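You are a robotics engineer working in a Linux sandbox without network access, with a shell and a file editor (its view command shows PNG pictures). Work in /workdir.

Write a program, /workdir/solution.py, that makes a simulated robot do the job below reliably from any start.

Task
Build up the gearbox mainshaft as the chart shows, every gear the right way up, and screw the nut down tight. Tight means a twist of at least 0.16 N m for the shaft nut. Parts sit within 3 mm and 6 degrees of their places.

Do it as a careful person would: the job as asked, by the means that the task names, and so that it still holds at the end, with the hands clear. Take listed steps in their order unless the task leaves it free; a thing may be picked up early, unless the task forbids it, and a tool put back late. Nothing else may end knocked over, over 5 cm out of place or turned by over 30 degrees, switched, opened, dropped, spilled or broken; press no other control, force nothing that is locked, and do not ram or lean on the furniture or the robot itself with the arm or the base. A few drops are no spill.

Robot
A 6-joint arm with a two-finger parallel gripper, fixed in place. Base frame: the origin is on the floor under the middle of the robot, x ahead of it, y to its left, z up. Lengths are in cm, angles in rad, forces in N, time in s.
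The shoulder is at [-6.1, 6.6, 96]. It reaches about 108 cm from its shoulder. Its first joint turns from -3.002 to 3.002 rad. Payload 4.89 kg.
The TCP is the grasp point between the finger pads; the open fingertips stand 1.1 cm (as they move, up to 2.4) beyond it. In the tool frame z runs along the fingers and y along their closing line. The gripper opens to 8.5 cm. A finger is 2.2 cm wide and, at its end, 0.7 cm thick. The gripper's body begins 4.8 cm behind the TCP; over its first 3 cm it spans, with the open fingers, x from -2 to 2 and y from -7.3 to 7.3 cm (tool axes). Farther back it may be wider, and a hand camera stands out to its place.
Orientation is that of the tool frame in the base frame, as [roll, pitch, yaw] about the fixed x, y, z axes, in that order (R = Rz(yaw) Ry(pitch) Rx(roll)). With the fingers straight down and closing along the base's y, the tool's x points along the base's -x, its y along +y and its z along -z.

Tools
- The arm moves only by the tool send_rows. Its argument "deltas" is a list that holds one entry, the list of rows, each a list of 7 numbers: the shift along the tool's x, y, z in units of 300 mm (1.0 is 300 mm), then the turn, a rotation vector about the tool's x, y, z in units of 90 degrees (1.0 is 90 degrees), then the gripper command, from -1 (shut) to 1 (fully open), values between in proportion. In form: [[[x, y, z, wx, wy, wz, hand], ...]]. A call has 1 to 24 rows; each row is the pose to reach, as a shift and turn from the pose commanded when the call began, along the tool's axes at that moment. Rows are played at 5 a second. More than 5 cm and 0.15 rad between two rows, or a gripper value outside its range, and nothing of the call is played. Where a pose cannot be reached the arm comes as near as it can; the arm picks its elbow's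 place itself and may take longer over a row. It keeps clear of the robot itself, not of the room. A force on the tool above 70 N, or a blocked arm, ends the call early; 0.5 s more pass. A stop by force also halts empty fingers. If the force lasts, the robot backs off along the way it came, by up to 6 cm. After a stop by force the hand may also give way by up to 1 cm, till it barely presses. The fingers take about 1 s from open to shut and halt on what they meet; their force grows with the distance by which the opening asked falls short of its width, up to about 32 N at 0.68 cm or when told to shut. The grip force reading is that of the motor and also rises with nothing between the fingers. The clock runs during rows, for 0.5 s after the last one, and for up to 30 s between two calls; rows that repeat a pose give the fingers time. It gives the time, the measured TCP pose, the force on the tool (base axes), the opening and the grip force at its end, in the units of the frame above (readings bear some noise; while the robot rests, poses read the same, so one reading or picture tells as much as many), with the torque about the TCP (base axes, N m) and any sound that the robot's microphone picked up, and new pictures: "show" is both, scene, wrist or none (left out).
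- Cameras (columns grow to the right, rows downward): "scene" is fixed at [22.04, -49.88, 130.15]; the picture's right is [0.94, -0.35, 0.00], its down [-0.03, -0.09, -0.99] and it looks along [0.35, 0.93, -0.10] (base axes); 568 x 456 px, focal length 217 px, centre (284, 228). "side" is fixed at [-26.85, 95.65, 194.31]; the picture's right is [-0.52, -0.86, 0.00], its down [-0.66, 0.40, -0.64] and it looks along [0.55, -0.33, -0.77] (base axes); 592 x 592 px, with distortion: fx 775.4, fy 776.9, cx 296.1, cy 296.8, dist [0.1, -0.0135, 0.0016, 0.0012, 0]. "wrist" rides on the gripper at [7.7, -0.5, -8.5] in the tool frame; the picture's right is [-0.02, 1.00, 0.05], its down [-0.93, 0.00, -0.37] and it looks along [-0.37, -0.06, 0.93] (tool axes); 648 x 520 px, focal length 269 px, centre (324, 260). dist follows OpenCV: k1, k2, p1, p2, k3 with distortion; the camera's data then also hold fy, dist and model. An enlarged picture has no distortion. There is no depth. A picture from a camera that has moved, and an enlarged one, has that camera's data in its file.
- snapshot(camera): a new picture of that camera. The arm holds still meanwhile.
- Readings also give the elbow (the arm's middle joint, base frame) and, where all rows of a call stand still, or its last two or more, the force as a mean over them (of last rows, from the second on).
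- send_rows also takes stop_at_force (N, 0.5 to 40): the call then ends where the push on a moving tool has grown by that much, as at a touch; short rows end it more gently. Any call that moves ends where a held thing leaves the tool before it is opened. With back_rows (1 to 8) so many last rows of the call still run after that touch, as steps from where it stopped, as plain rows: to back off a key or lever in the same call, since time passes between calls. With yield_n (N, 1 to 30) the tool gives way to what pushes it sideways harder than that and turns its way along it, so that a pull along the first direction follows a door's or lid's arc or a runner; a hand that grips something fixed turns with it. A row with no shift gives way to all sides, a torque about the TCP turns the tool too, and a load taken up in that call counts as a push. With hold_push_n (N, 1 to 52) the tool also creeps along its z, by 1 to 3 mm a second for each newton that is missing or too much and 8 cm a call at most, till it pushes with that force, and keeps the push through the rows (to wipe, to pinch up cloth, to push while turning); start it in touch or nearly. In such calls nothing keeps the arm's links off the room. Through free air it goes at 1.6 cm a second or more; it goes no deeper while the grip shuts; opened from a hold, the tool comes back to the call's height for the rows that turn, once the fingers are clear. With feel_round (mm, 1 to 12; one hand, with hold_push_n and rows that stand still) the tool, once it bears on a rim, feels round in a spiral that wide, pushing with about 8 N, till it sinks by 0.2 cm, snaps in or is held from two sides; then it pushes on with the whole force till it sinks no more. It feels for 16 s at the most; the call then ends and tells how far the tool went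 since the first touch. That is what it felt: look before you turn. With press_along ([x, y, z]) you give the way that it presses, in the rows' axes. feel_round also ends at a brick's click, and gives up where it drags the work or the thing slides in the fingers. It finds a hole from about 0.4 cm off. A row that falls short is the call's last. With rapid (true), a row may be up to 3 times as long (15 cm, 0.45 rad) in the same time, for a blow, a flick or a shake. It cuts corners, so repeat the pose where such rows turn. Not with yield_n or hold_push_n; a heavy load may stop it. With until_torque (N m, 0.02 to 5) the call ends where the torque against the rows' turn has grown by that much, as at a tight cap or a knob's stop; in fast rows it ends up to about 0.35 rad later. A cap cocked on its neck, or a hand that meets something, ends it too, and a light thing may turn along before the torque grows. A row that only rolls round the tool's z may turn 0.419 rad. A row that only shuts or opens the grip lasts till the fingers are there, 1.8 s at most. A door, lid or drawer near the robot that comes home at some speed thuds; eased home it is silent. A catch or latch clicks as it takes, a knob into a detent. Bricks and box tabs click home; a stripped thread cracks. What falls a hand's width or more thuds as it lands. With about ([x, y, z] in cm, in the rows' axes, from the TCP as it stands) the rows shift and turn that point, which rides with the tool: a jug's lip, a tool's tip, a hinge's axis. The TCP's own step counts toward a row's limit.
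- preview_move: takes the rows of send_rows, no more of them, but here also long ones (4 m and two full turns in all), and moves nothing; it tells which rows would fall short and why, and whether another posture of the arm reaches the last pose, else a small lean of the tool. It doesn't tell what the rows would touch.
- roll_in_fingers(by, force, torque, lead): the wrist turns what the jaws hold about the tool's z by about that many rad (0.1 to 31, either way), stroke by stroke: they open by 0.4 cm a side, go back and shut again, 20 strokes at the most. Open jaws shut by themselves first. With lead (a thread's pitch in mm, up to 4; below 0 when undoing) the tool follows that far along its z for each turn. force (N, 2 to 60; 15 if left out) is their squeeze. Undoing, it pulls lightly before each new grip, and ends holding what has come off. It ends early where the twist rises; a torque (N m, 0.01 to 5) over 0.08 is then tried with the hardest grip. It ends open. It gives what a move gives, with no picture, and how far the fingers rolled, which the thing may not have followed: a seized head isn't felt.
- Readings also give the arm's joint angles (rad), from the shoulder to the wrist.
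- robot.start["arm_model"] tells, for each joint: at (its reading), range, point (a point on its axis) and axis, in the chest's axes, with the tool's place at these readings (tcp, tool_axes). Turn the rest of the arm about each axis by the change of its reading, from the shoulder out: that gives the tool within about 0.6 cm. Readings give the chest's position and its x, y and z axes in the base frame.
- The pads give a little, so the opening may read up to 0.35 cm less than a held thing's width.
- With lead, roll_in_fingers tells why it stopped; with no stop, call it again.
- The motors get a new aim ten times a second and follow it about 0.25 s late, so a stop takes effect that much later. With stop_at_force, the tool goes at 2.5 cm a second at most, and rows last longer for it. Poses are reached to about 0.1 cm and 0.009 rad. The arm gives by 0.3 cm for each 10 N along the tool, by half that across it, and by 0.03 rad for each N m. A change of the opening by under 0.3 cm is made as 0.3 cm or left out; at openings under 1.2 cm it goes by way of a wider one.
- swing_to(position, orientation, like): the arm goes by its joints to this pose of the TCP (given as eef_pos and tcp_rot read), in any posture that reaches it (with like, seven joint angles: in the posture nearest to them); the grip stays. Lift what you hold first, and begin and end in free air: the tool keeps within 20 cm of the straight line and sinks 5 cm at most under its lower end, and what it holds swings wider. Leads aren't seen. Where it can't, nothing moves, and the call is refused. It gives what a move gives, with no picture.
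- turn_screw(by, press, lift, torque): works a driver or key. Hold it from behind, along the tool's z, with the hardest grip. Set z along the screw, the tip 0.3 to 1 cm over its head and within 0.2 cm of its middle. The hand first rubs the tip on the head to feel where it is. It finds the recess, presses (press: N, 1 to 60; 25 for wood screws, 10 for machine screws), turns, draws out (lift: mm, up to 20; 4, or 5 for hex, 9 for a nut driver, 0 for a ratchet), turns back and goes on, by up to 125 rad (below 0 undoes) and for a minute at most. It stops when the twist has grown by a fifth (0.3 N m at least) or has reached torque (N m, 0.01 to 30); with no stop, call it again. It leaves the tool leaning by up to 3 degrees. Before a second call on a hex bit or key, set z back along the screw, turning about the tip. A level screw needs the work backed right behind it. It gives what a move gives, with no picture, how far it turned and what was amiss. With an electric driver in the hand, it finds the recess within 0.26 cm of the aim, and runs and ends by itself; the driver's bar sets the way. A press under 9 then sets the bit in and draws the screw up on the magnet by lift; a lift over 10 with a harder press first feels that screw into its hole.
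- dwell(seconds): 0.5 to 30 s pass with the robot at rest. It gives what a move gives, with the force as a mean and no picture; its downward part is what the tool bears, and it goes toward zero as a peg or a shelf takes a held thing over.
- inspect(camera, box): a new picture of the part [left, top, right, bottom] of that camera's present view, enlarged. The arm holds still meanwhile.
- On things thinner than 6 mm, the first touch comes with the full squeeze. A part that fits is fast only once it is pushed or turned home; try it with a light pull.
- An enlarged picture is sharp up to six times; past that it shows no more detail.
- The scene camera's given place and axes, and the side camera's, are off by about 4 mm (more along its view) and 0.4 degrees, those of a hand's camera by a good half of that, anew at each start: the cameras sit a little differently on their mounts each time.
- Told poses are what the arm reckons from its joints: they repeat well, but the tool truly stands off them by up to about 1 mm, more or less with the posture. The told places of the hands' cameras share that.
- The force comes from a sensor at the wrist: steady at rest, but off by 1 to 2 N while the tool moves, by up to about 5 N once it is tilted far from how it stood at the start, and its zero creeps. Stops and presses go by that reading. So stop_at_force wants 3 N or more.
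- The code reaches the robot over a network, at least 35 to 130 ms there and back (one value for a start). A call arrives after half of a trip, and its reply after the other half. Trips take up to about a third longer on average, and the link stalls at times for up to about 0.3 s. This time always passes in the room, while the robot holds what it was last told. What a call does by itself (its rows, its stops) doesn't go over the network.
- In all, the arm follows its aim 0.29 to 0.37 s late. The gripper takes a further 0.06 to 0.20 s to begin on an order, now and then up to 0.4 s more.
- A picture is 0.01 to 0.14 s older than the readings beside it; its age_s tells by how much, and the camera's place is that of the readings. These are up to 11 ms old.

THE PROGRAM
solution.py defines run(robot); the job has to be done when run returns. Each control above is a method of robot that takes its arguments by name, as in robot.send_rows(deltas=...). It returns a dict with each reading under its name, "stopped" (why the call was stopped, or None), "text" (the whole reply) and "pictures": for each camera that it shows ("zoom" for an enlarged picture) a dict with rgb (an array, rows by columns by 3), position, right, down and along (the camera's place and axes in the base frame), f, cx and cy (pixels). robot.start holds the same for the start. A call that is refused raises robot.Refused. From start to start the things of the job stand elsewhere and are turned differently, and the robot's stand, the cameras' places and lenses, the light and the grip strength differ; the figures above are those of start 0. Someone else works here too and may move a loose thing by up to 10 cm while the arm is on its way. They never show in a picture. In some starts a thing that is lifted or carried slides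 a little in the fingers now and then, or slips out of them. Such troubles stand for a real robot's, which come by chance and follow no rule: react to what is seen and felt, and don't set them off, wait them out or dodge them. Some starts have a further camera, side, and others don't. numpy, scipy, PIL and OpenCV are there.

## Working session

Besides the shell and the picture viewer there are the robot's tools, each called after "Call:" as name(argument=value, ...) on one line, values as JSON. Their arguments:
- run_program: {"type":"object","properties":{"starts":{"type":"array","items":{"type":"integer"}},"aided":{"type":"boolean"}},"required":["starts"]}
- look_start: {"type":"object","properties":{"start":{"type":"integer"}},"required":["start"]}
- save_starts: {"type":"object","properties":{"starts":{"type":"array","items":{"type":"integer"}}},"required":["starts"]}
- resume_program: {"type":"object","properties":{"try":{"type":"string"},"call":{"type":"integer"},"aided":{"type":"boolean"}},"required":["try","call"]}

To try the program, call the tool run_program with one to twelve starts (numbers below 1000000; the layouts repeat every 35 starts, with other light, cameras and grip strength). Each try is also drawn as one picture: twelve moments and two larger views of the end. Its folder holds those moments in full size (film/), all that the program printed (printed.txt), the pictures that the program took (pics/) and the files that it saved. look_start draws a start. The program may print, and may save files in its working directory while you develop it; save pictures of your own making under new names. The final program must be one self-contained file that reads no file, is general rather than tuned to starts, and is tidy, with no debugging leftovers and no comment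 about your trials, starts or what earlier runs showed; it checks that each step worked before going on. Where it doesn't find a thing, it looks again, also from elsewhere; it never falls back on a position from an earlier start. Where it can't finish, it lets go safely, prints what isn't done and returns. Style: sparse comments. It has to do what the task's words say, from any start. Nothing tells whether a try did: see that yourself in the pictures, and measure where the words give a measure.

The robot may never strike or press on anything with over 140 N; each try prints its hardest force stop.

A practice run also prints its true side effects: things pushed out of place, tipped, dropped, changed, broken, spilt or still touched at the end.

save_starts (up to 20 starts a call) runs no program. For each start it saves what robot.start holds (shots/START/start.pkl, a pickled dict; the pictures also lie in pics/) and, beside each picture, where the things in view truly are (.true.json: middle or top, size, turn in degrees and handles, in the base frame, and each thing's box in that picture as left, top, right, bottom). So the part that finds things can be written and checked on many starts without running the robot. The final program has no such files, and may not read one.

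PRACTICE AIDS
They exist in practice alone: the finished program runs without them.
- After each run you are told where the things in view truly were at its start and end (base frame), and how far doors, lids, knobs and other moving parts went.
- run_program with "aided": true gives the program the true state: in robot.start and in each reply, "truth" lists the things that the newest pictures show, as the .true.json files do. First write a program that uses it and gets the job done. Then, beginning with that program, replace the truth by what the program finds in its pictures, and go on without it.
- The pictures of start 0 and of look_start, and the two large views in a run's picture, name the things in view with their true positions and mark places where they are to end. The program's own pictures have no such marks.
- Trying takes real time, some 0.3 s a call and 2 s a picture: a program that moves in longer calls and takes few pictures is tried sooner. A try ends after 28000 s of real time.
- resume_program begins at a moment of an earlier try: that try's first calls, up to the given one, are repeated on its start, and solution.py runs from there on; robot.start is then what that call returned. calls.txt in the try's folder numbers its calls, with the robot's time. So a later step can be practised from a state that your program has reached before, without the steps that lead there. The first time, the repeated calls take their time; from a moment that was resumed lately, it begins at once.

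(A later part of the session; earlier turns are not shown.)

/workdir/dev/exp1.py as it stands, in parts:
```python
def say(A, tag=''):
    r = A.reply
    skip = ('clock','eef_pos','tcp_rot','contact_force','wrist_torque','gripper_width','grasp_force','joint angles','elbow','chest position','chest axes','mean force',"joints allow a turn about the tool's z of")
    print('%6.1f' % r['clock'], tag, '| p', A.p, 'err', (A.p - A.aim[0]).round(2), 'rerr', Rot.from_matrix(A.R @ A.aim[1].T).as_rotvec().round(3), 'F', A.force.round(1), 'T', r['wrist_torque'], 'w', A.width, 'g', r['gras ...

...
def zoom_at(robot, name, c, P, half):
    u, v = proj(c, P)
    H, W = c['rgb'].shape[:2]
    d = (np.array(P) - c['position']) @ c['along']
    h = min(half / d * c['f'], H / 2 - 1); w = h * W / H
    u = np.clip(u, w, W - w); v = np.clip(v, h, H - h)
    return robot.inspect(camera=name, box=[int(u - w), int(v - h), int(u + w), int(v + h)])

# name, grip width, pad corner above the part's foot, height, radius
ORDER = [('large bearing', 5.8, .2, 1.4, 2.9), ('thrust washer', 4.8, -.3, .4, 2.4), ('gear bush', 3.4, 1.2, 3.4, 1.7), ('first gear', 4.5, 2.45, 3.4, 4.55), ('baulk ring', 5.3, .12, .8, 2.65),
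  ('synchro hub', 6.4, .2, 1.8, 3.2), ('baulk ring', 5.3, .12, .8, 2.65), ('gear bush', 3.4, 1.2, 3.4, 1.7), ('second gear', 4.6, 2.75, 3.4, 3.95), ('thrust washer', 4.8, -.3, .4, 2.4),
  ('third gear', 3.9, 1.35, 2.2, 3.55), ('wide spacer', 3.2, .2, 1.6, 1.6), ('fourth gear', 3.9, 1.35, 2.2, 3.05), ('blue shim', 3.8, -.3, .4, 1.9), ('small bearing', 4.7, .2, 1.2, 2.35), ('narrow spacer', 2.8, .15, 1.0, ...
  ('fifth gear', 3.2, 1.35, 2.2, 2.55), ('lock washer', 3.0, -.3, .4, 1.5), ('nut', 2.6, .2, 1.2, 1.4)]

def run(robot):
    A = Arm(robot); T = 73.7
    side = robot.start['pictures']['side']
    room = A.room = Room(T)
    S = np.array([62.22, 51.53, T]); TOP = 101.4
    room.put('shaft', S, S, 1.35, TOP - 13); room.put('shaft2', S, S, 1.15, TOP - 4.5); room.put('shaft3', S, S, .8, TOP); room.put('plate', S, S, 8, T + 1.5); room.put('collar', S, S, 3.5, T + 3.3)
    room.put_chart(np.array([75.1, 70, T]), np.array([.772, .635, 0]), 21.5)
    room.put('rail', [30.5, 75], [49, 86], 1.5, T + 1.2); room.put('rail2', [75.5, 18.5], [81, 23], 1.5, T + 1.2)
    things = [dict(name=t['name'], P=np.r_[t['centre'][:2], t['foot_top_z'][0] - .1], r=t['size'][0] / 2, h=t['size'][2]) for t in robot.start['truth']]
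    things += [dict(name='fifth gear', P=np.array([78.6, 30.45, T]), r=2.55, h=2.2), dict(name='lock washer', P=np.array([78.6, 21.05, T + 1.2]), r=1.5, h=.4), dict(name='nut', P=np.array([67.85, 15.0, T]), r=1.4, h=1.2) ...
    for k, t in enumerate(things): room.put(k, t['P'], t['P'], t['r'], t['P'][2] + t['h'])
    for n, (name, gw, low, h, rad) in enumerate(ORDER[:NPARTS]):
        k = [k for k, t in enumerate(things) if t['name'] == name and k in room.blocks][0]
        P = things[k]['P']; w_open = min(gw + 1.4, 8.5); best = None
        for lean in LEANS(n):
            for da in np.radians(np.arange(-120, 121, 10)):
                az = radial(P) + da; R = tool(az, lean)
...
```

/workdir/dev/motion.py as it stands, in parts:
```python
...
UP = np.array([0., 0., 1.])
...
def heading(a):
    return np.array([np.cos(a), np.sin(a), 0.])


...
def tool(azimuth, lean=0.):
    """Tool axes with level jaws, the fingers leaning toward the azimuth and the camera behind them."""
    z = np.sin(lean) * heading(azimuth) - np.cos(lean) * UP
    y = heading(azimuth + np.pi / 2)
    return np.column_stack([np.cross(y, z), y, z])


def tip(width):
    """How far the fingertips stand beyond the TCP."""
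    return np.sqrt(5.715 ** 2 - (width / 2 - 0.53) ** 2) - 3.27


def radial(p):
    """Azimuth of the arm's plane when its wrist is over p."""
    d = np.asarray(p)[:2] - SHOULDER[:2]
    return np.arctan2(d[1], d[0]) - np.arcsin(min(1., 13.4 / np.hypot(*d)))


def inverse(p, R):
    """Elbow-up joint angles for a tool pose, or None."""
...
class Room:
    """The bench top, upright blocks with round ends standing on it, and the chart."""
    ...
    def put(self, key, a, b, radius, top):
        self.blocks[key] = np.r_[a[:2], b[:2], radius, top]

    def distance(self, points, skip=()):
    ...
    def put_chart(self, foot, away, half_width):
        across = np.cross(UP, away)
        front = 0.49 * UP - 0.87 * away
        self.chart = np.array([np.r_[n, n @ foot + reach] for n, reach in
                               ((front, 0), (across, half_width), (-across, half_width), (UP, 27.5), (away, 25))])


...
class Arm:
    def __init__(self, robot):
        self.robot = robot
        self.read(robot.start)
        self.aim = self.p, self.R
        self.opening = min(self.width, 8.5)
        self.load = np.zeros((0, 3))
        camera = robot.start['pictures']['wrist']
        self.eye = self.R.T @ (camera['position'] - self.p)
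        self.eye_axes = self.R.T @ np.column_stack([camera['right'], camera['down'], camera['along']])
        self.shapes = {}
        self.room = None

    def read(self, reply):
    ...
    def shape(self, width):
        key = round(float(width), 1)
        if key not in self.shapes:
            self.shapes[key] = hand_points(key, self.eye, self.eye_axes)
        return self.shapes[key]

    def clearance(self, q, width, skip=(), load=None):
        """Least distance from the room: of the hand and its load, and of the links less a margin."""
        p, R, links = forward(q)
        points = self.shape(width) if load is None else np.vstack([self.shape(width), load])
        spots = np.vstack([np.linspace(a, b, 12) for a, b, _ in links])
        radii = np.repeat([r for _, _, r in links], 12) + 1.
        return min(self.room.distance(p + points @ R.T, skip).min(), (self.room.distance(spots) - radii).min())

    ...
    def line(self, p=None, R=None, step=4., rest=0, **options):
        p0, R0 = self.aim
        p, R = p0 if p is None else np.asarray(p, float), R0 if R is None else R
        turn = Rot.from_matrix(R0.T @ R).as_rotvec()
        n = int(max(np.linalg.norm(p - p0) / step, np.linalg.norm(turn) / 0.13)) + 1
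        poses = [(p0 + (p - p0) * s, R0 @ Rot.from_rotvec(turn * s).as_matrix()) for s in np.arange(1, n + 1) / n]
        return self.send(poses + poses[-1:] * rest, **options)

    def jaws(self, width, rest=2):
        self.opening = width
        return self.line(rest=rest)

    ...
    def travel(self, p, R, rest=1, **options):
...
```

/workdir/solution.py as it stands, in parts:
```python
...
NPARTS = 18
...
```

View /workdir/pics/m.png

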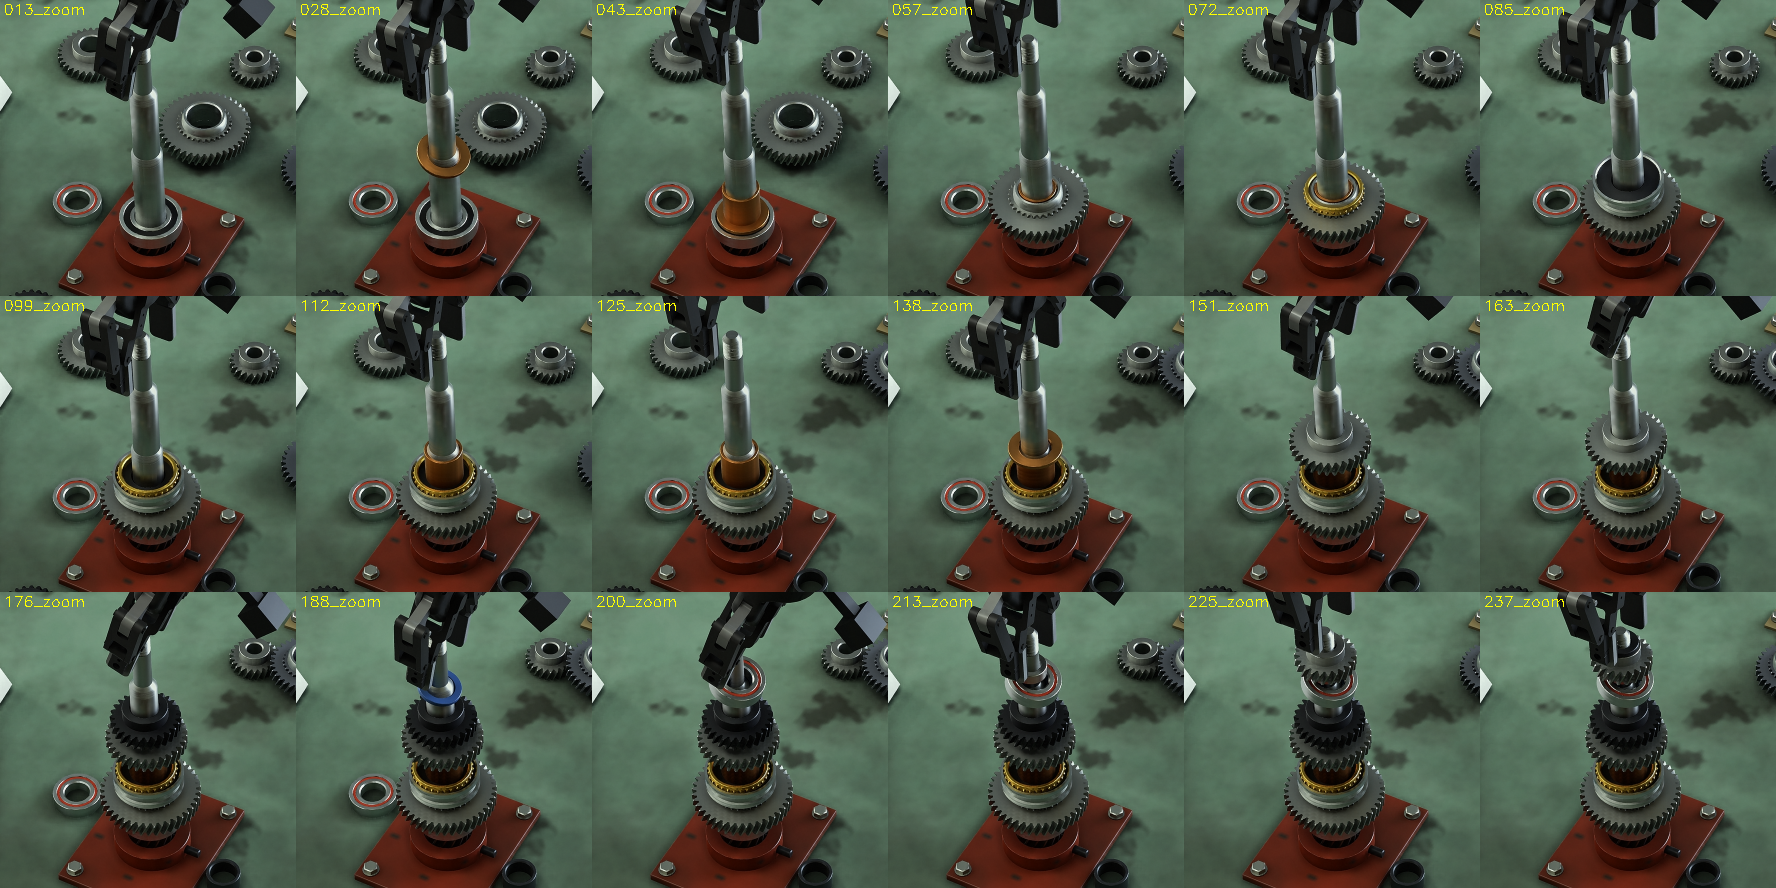

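```bash
cd /workdir; python3 - <<'EOF'
src=open('dev/exp1.py').read()
head=src[:src.index('# name, grip width')]
open('dev/dbg.py','w').write(head)
EOF
cat > dev/exp2.py <<'EOF'
# name, grip width, pad corner above the part's foot, height, radius, seat, contact middle above foot
ORDER = [('large bearing', 5.8, .15, 1.4, 2.9, 4.4, .8), ('thrust washer', 4.8, -.5, .4, 2.4, 5.8, .2), ('gear bush', 3.4, .5, 3.4, 1.7, 6.2, 1.9), ('first gear', 4.5, 2.45, 3.4, 4.55, 6.2, 2.9), ('baulk ring', 5.3, .1, .8, 2.65, 8.75, .5),
  ('synchro hub', 6.4, .15, 1.8, 3.2, 9.3, 1.), ('baulk ring', 5.3, .1, .8, 2.65, 10.8, .5), ('gear bush', 3.4, .9, 3.4, 1.7, 10.8, 2.2), ('second gear', 7.85, .5, 3.4, 3.95, 10.8, 1.9), ('thrust washer', 4.8, -.5, .4, 2.4, 14.2, .2),
  ('third gear', 7.05, .15, 2.2, 3.55, 14.6, .7), ('wide spacer', 3.2, .15, 1.6, 1.6, 16.8, .9), ('fourth gear', 6.05, .15, 2.2, 3.05, 18.4, .7), ('blue shim', 3.8, -.4, .4, 1.9, 20.6, .2), ('small bearing', 4.7, .15, 1.2, 2.35, 21., .7), ('narrow spacer', 2.8, .15, 1.0, 1.4, 22.2, .6),
  ('fifth gear', 5.05, .15, 2.2, 2.55, 23.2, .7), ('lock washer', 3.0, -.3, .4, 1.5, 25.4, .2), ('nut', 2.6, .2, 1.2, 1.4, 25.8, .7)]

def settle(A, p, R, tries=2, **kw):
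    for _ in range(tries):
        e = p - A.p; E = R @ A.R.T
        if np.linalg.norm(e) < .03 and Rot.from_matrix(E).magnitude() < .004: break
        A.line(A.aim[0] + e, E @ A.aim[1], rest=1, **kw)

def run(robot):
    A = Arm(robot); T = 73.72
    side = robot.start['pictures']['side']
    room = A.room = Room(T)
    S = np.array([62.25, 51.51, T]); TOP = T + 27.7
    room.put('shaft', S, S, 1.35, TOP - 13); room.put('shaft2', S, S, 1.15, TOP - 5.5); room.put('shaft3', S, S, .8, TOP); room.put('collar', S, S, 3.7, T + 3.0)
    d = np.array([-.635, .772, 0]); e = np.array([.772, .635, 0])
    for k in (-4, 0, 4): room.put('plate%d' % k, S + k * e - 6 * d, S + k * e + 6 * d, 2, T + (1.2 if k else .6))
    room.put_chart(np.array([75.1, 70, T]), e, 21.5)
    room.put('rail', [31.5, 75.6], [49, 86], .7, T + 1.2); room.put('rail2', [76, 19], [81, 23], .7, T + 1.2)
    things = [dict(name=t['name'], P=np.r_[t['centre'][:2], t['foot_top_z'][0] - .08], r=t['size'][0] / 2, h=t['size'][2]) for t in robot.start['truth']]
    things += [dict(name='fifth gear', P=np.array([78.5, 30.4, T]), r=2.55, h=2.2), dict(name='lock washer', P=np.array([78.6, 21.05, T + 1.2]), r=1.5, h=.4), dict(name='nut', P=np.array([67.85, 15.0, T]), r=1.4, h=1.2)]
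    for k, t in enumerate(things): room.put(k, t['P'], t['P'], t['r'], t['P'][2] + t['h'])
    def held_truth(tag, name, held):
        P = A.p + A.R @ held
        t = min((t for t in A.reply['truth'] if t['name'] == name), key=lambda t: np.linalg.norm(t['centre'] - P), default=None)
        if t: print('      truth', tag, 'dev', (np.array(t['centre']) - [0, 0, t['size'][2] / 2 + .08] - P).round(2), 'tilt', t['tilt'], 'foot', round(t['foot_top_z'][0] - 73.8, 1))
    for n, (name, gw, low, h, rad, seat, mid) in enumerate(ORDER[:NPARTS]):
      for attempt in range(2):
        k = [k for k, t in enumerate(things) if t['name'] == name and k in room.blocks][0]
        P = things[k]['P']; w_open = min(gw + 1.2, 8.5); best = None
        for lean in np.radians([0, 15, 25, 30, 35, 38, 40, 42, 44, 46]):
            hh = mid - low
            ahead = (min(hh / max(np.tan(lean), 1e-3), 2.2 * np.cos(lean)) - hh * np.tan(lean)) / 2
            def pose(P, az):
                R = tool(az, lean); return P + low * UP - ahead * heading(az) - R @ [1.1, 0, tip(gw)], R
            pts = A.shape(gw); pts = pts[pts[:, 2] < -4.7]
            p, R = pose(S + seat * UP, radial(S))
            cs = min(room.distance(p + z * UP + pts @ R.T).min() for z in np.arange(0, 24, 1.))
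            if cs < .2: continue
            for da in np.radians(np.arange(-120, 121, 10)):
                p, R = pose(P, radial(P) + da)
                qs = [inverse(p + d * UP, R) for d in (0, 3, 6)]
                if any(q is None for q in qs): continue
                c = min(A.clearance(q, w_open, skip=(k, 'bench')) for q in qs)
                cb = (p + pts @ R.T)[:, 2].min() - T
                sc = min(c, cb, 1.5) + 1.5 * min(cs, .9) - 0.15 * abs(da) - lean * .2
                if best is None or sc > best[0]: best = (sc, c, cb, cs, p, R, lean, da)
        _, c, cb, cs, p, R, lean, da = best
        print('=====', n + 1, name, 'clear %.2f bench %.2f shaft %.2f lean %.0f da %.0f' % (c, cb, cs, np.degrees(lean), np.degrees(da)))
        A.opening = w_open; A.load = np.zeros((0, 3))
        A.travel(p + 5 * UP, R); settle(A, p + 5 * UP, R)
        A.line(A.aim[0] - 4.3 * UP, step=2.5, rest=1); settle(A, p + .7 * UP, R)
        A.line(A.aim[0] - .7 * UP, step=.4, rest=1, stop_at_force=8); say(A, 'down')
        A.jaws(0, rest=2); say(A, 'shut')
        del room.blocks[k]
        held = A.R.T @ (P - A.p)
        ring = np.array([heading(a) * rad for a in np.arange(12) * np.pi / 6]); A.load = (P + ring - A.p) @ A.R
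        A.line(A.aim[0] + 5 * UP, step=2, rest=2, show='wrist'); say(A, 'lifted'); held_truth('lifted', name, held)
        c = A.reply['pictures']['wrist']
        R = tool(radial(S), lean)
        over = S * [1, 1, 0] + (TOP + 2.5) * UP - R @ held
        if A.width > 1: A.travel(over, R, rest=1)
        if A.width < 1:
            say(A, 'LOST'); A.jaws(8); r = zoom_at(robot, 'side', side, S + 15 * UP, 40)
            t = min((t for t in r['truth'] if t['name'] == name and np.hypot(*(t['centre'] - S)[:2]) > 3), key=lambda t: np.linalg.norm(t['centre'] - P)); print(t)
            P = things[k]['P'] = np.r_[t['centre'][:2], t['foot_top_z'][0] - .08]; room.put(k, P, P, rad, P[2] + h)
            continue
        A.line(A.aim[0] - 2 * UP, rest=1); settle(A, over - 2 * UP, R); 
        A.line(rest=2, show='wrist'); say(A, 'above'); held_truth('above', name, held); f0 = A.force
        zoom_at(robot, 'wrist', A.reply['pictures']['wrist'], A.p + A.R @ held, 3.5)
        goal = T + seat + max(0, -low) * 1.0
        for z in (TOP - 3, TOP - 8, TOP - 15, goal + .3, goal - .3):
            now = (A.p + A.R @ held)[2]
            if z < goal - .31 or (goal - .2 < z < goal + .29): continue
            for again in range(3):
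                ok = A.line(A.aim[0] - ((A.p + A.R @ held)[2] - z) * UP, step=.5, rest=2, stop_at_force=6)
                f = A.force - f0
                say(A, '  to %.1f at %.2f off %s df %s' % (z - T, (A.p + A.R @ held)[2] - T, (A.p + A.R @ held - S)[:2].round(2), f.round(1)))
                if np.hypot(*f[:2]) > 1.5: A.line(A.aim[0] + .015 * f * [1, 1, 0], rest=1)
                if ok or z < goal or A.width < 1: break
        A.jaws(w_open, rest=1); say(A, 'open')
        r = zoom_at(robot, 'side', side, S + (seat + 5) * UP, 10)
        print([(t['name'], (np.array(t['centre'][:2]) - S[:2]).round(1).tolist(), round(t['foot_top_z'][0] - 73.8, 1), t['tilt']) for t in r['truth'] if np.hypot(*(t['centre'][:2] - S[:2])) < 3 and t['name'] == name], 'want', seat)
        A.line(A.aim[0] - 7 * R[:, 2], step=2, rest=1, show='wrist'); say(A, 'left')
        room.put(('stack', n), S, S, rad, T + seat + h)
        break
EOF
cat dev/motion.py dev/dbg.py dev/exp2.py > solution.py; echo "NPARTS = 18" >> solution.py
```

```text
(no output)
```

Call:
run_program(starts=[0], aided=true)

```text
start 0: the program ran to its end; ended at 674 s after 404 calls; force stops 0; side effects: none; picture: runs/007_start0/film.png
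truly, at the start (base frame, cm): large bearing middle [56.7, 78.2, 74.5], turned 152.0 degrees; thrust washer middle [34.2, 77.3, 75.2], turned -57.0 degrees; gear bush middle [27.3, 81.5, 75.5], turned 81.0 degrees; first gear middle [73.0, 39.7, 75.5], turned 160.0 degrees; baulk ring middle [45.5, 73.6, 74.2], turned 172.0 degrees; synchro hub middle [47.6, 64.7, 74.7], turned 61.0 degrees; baulk ring middle [82.9, 14.7, 74.2], turned -127.0 degrees; gear bush middle [41.1, 53.7, 75.5], turned 118.0 degrees; second gear middle [61.9, 32.8, 75.5], turned -18.0 degrees; thrust washer middle [40.2, 80.7, 75.2], turned -58.0 degrees; third gear middle [89.0, 44.0, 74.9], turned -29.0 degrees; wide spacer middle [54.9, 48.6, 74.6], turned -105.0 degrees; fourth gear middle [61.0, 65.2, 74.9], turned 138.0 degrees; blue shim middle [46.6, 84.7, 75.2], turned -58.0 degrees; small bearing middle [71.3, 54.9, 74.4], turned 164.0 degrees; narrow spacer middle [37.9, 70.9, 74.3], turned -58.0 degrees
truly, at the end (base frame, cm): large bearing middle [62.3, 51.5, 78.9], turned 103.0 degrees; thrust washer middle [62.3, 51.5, 79.8], turned -85.0 degrees; gear bush middle [62.3, 51.5, 81.7], turned 47.0 degrees; first gear middle [62.3, 51.5, 81.7], turned -169.0 degrees; baulk ring middle [62.3, 51.5, 82.9], turned -168.0 degrees; synchro hub middle [62.3, 51.5, 84.0], turned 67.0 degrees; baulk ring middle [62.3, 51.5, 85.0], turned -65.0 degrees; gear bush middle [62.3, 51.5, 86.3], turned 106.0 degrees; second gear middle [62.3, 51.5, 86.3], turned -4.0 degrees; thrust washer middle [62.3, 51.6, 88.2], turned -83.0 degrees; third gear middle [62.3, 51.5, 89.5], turned -21.0 degrees; wide spacer middle [62.3, 51.5, 91.4], turned -117.0 degrees; fourth gear middle [62.3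, 51.5, 93.3], turned -140.0 degrees; blue shim middle [62.3, 51.5, 94.6], turned -63.0 degrees; small bearing middle [62.3, 51.5, 95.4], turned 44.0 degrees; narrow spacer middle [62.3, 51.5, 96.5], turned -81.0 degrees
 line, as far along as the tool got"]
 640.7   to 23.5 at 23.95 off [-0.06 -0.02] df [-0.2 -0.1  8.4] | p [62.19 51.47 99.92] err [0. 0. 0.] rerr [0. 0. 0.] F [-0.8 -0.3  7. ] T [0.02, -0.02, 0.03] w 5.02 g 31.8 stopped in row 3: the force on the tool changed by as much as was asked; the commanded pos ["stopped in row 3: the force on the tool changed by as much as was asked; the commanded pose now lies on the row's line, as far along as the tool got"]
 641.9   to 22.9 at 23.95 off [-0.06 -0.02] df [0.8 0.4 2.9] | p [62.19 51.47 99.92] err [0. 0. 0.] rerr [0. 0. 0.] F [0.2 0.2 1.5] T [0.02, -0.03, 0.02] w 5.02 g 31.8 stopped in row 3: the force on the tool changed by as much as was asked; the commanded pos ["stopped in row 3: the force on the tool changed by as much as was asked; the commanded pose now lies on the row's line, as far along as the tool got"]
 643.4 open | p [62.19 51.47 99.92] err [0. 0. 0.] rerr [0. 0. 0.] F [-0.3  0.1  1. ] T [-0.01, -0.04, 0.02] w 6.27 g 0.0  []
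[] want 23.2
 645.2 left | p [ 62.2   51.5  106.93] err [0.01 0.03 0.01] rerr [0. 0. 0.] F [-0.3 -0.4  1. ] T [0.07, -0.05, 0.01] w 6.27 g 0.1  []
===== 18 lock washer clear 1.32 bench 8.06 shaft 4.56 lean 0 da 30
 654.6 down | p [78.61 21.12 76.98] err [ 0.01  0.02 -0.03] rerr [ 0.005 -0.004  0.   ] F [0.  0.1 1.5] T [-0.02, -0.02, 0.03] w 4.14 g 0.0  []
 656.3 shut | p [78.61 21.12 76.98] err [ 0.01  0.02 -0.03] rerr [-0.001 -0.002  0.   ] F [-0.2 -0.1  1.4] T [0.06, -0.05, 0.02] w 3.0 g 31.7  []
 658.0 lifted | p [78.65 21.16 81.98] err [ 0.05  0.06 -0.03] rerr [-0.001 -0.002  0.   ] F [-0.6  0.2  0.6] T [-0.02, -0.05, 0.0] w 3.0 g 31.5  []
 666.7 above | p [ 62.31  51.57 103.99] err [ 0.02  0.03 -0.05] rerr [ 0.001 -0.002 -0.004] F [-0.6  0.3  0.8] T [0.0, -0.08, 0.02] w 2.96 g 32.3  []
 668.9   to 26.0 at 26.05 off [ 0.04 -0.01] df [ 0.3 -0.3 -0.2] | p [ 62.3   51.55 101.83] err [ 0.01  0.01 -0.  ] rerr [ 0.001 -0.002 -0.004] F [-0.3  0.   0.6] T [0.02, -0.06, 0.04] w 2.96 g 32.0  []
 670.4   to 25.4 at 25.60 off [0.06 0.02] df [ 0.1 -0.6  4.5] | p [ 62.32  51.58 101.38] err [0.03 0.04 0.2 ] rerr [ 0.001 -0.004 -0.004] F [-0.5 -0.3  5.3] T [-0.07, 0.01, 0.01] w 2.96 g 31.6  []
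 672.3 open | p [ 62.32  51.58 101.39] err [0.03 0.04 0.21] rerr [ 0.001 -0.002 -0.004] F [0.  0.1 1.2] T [-0.02, -0.02, 0.02] w 4.14 g 0.1  []
[] want 25.4
 674.1 left | p [ 62.31  51.58 108.14] err [ 0.02  0.04 -0.04] rerr [ 0.001 -0.002 -0.004] F [-0.1 -0.1  0.8] T [0.02, -0.03, 0.0] w 4.14 g 0.0  []
```

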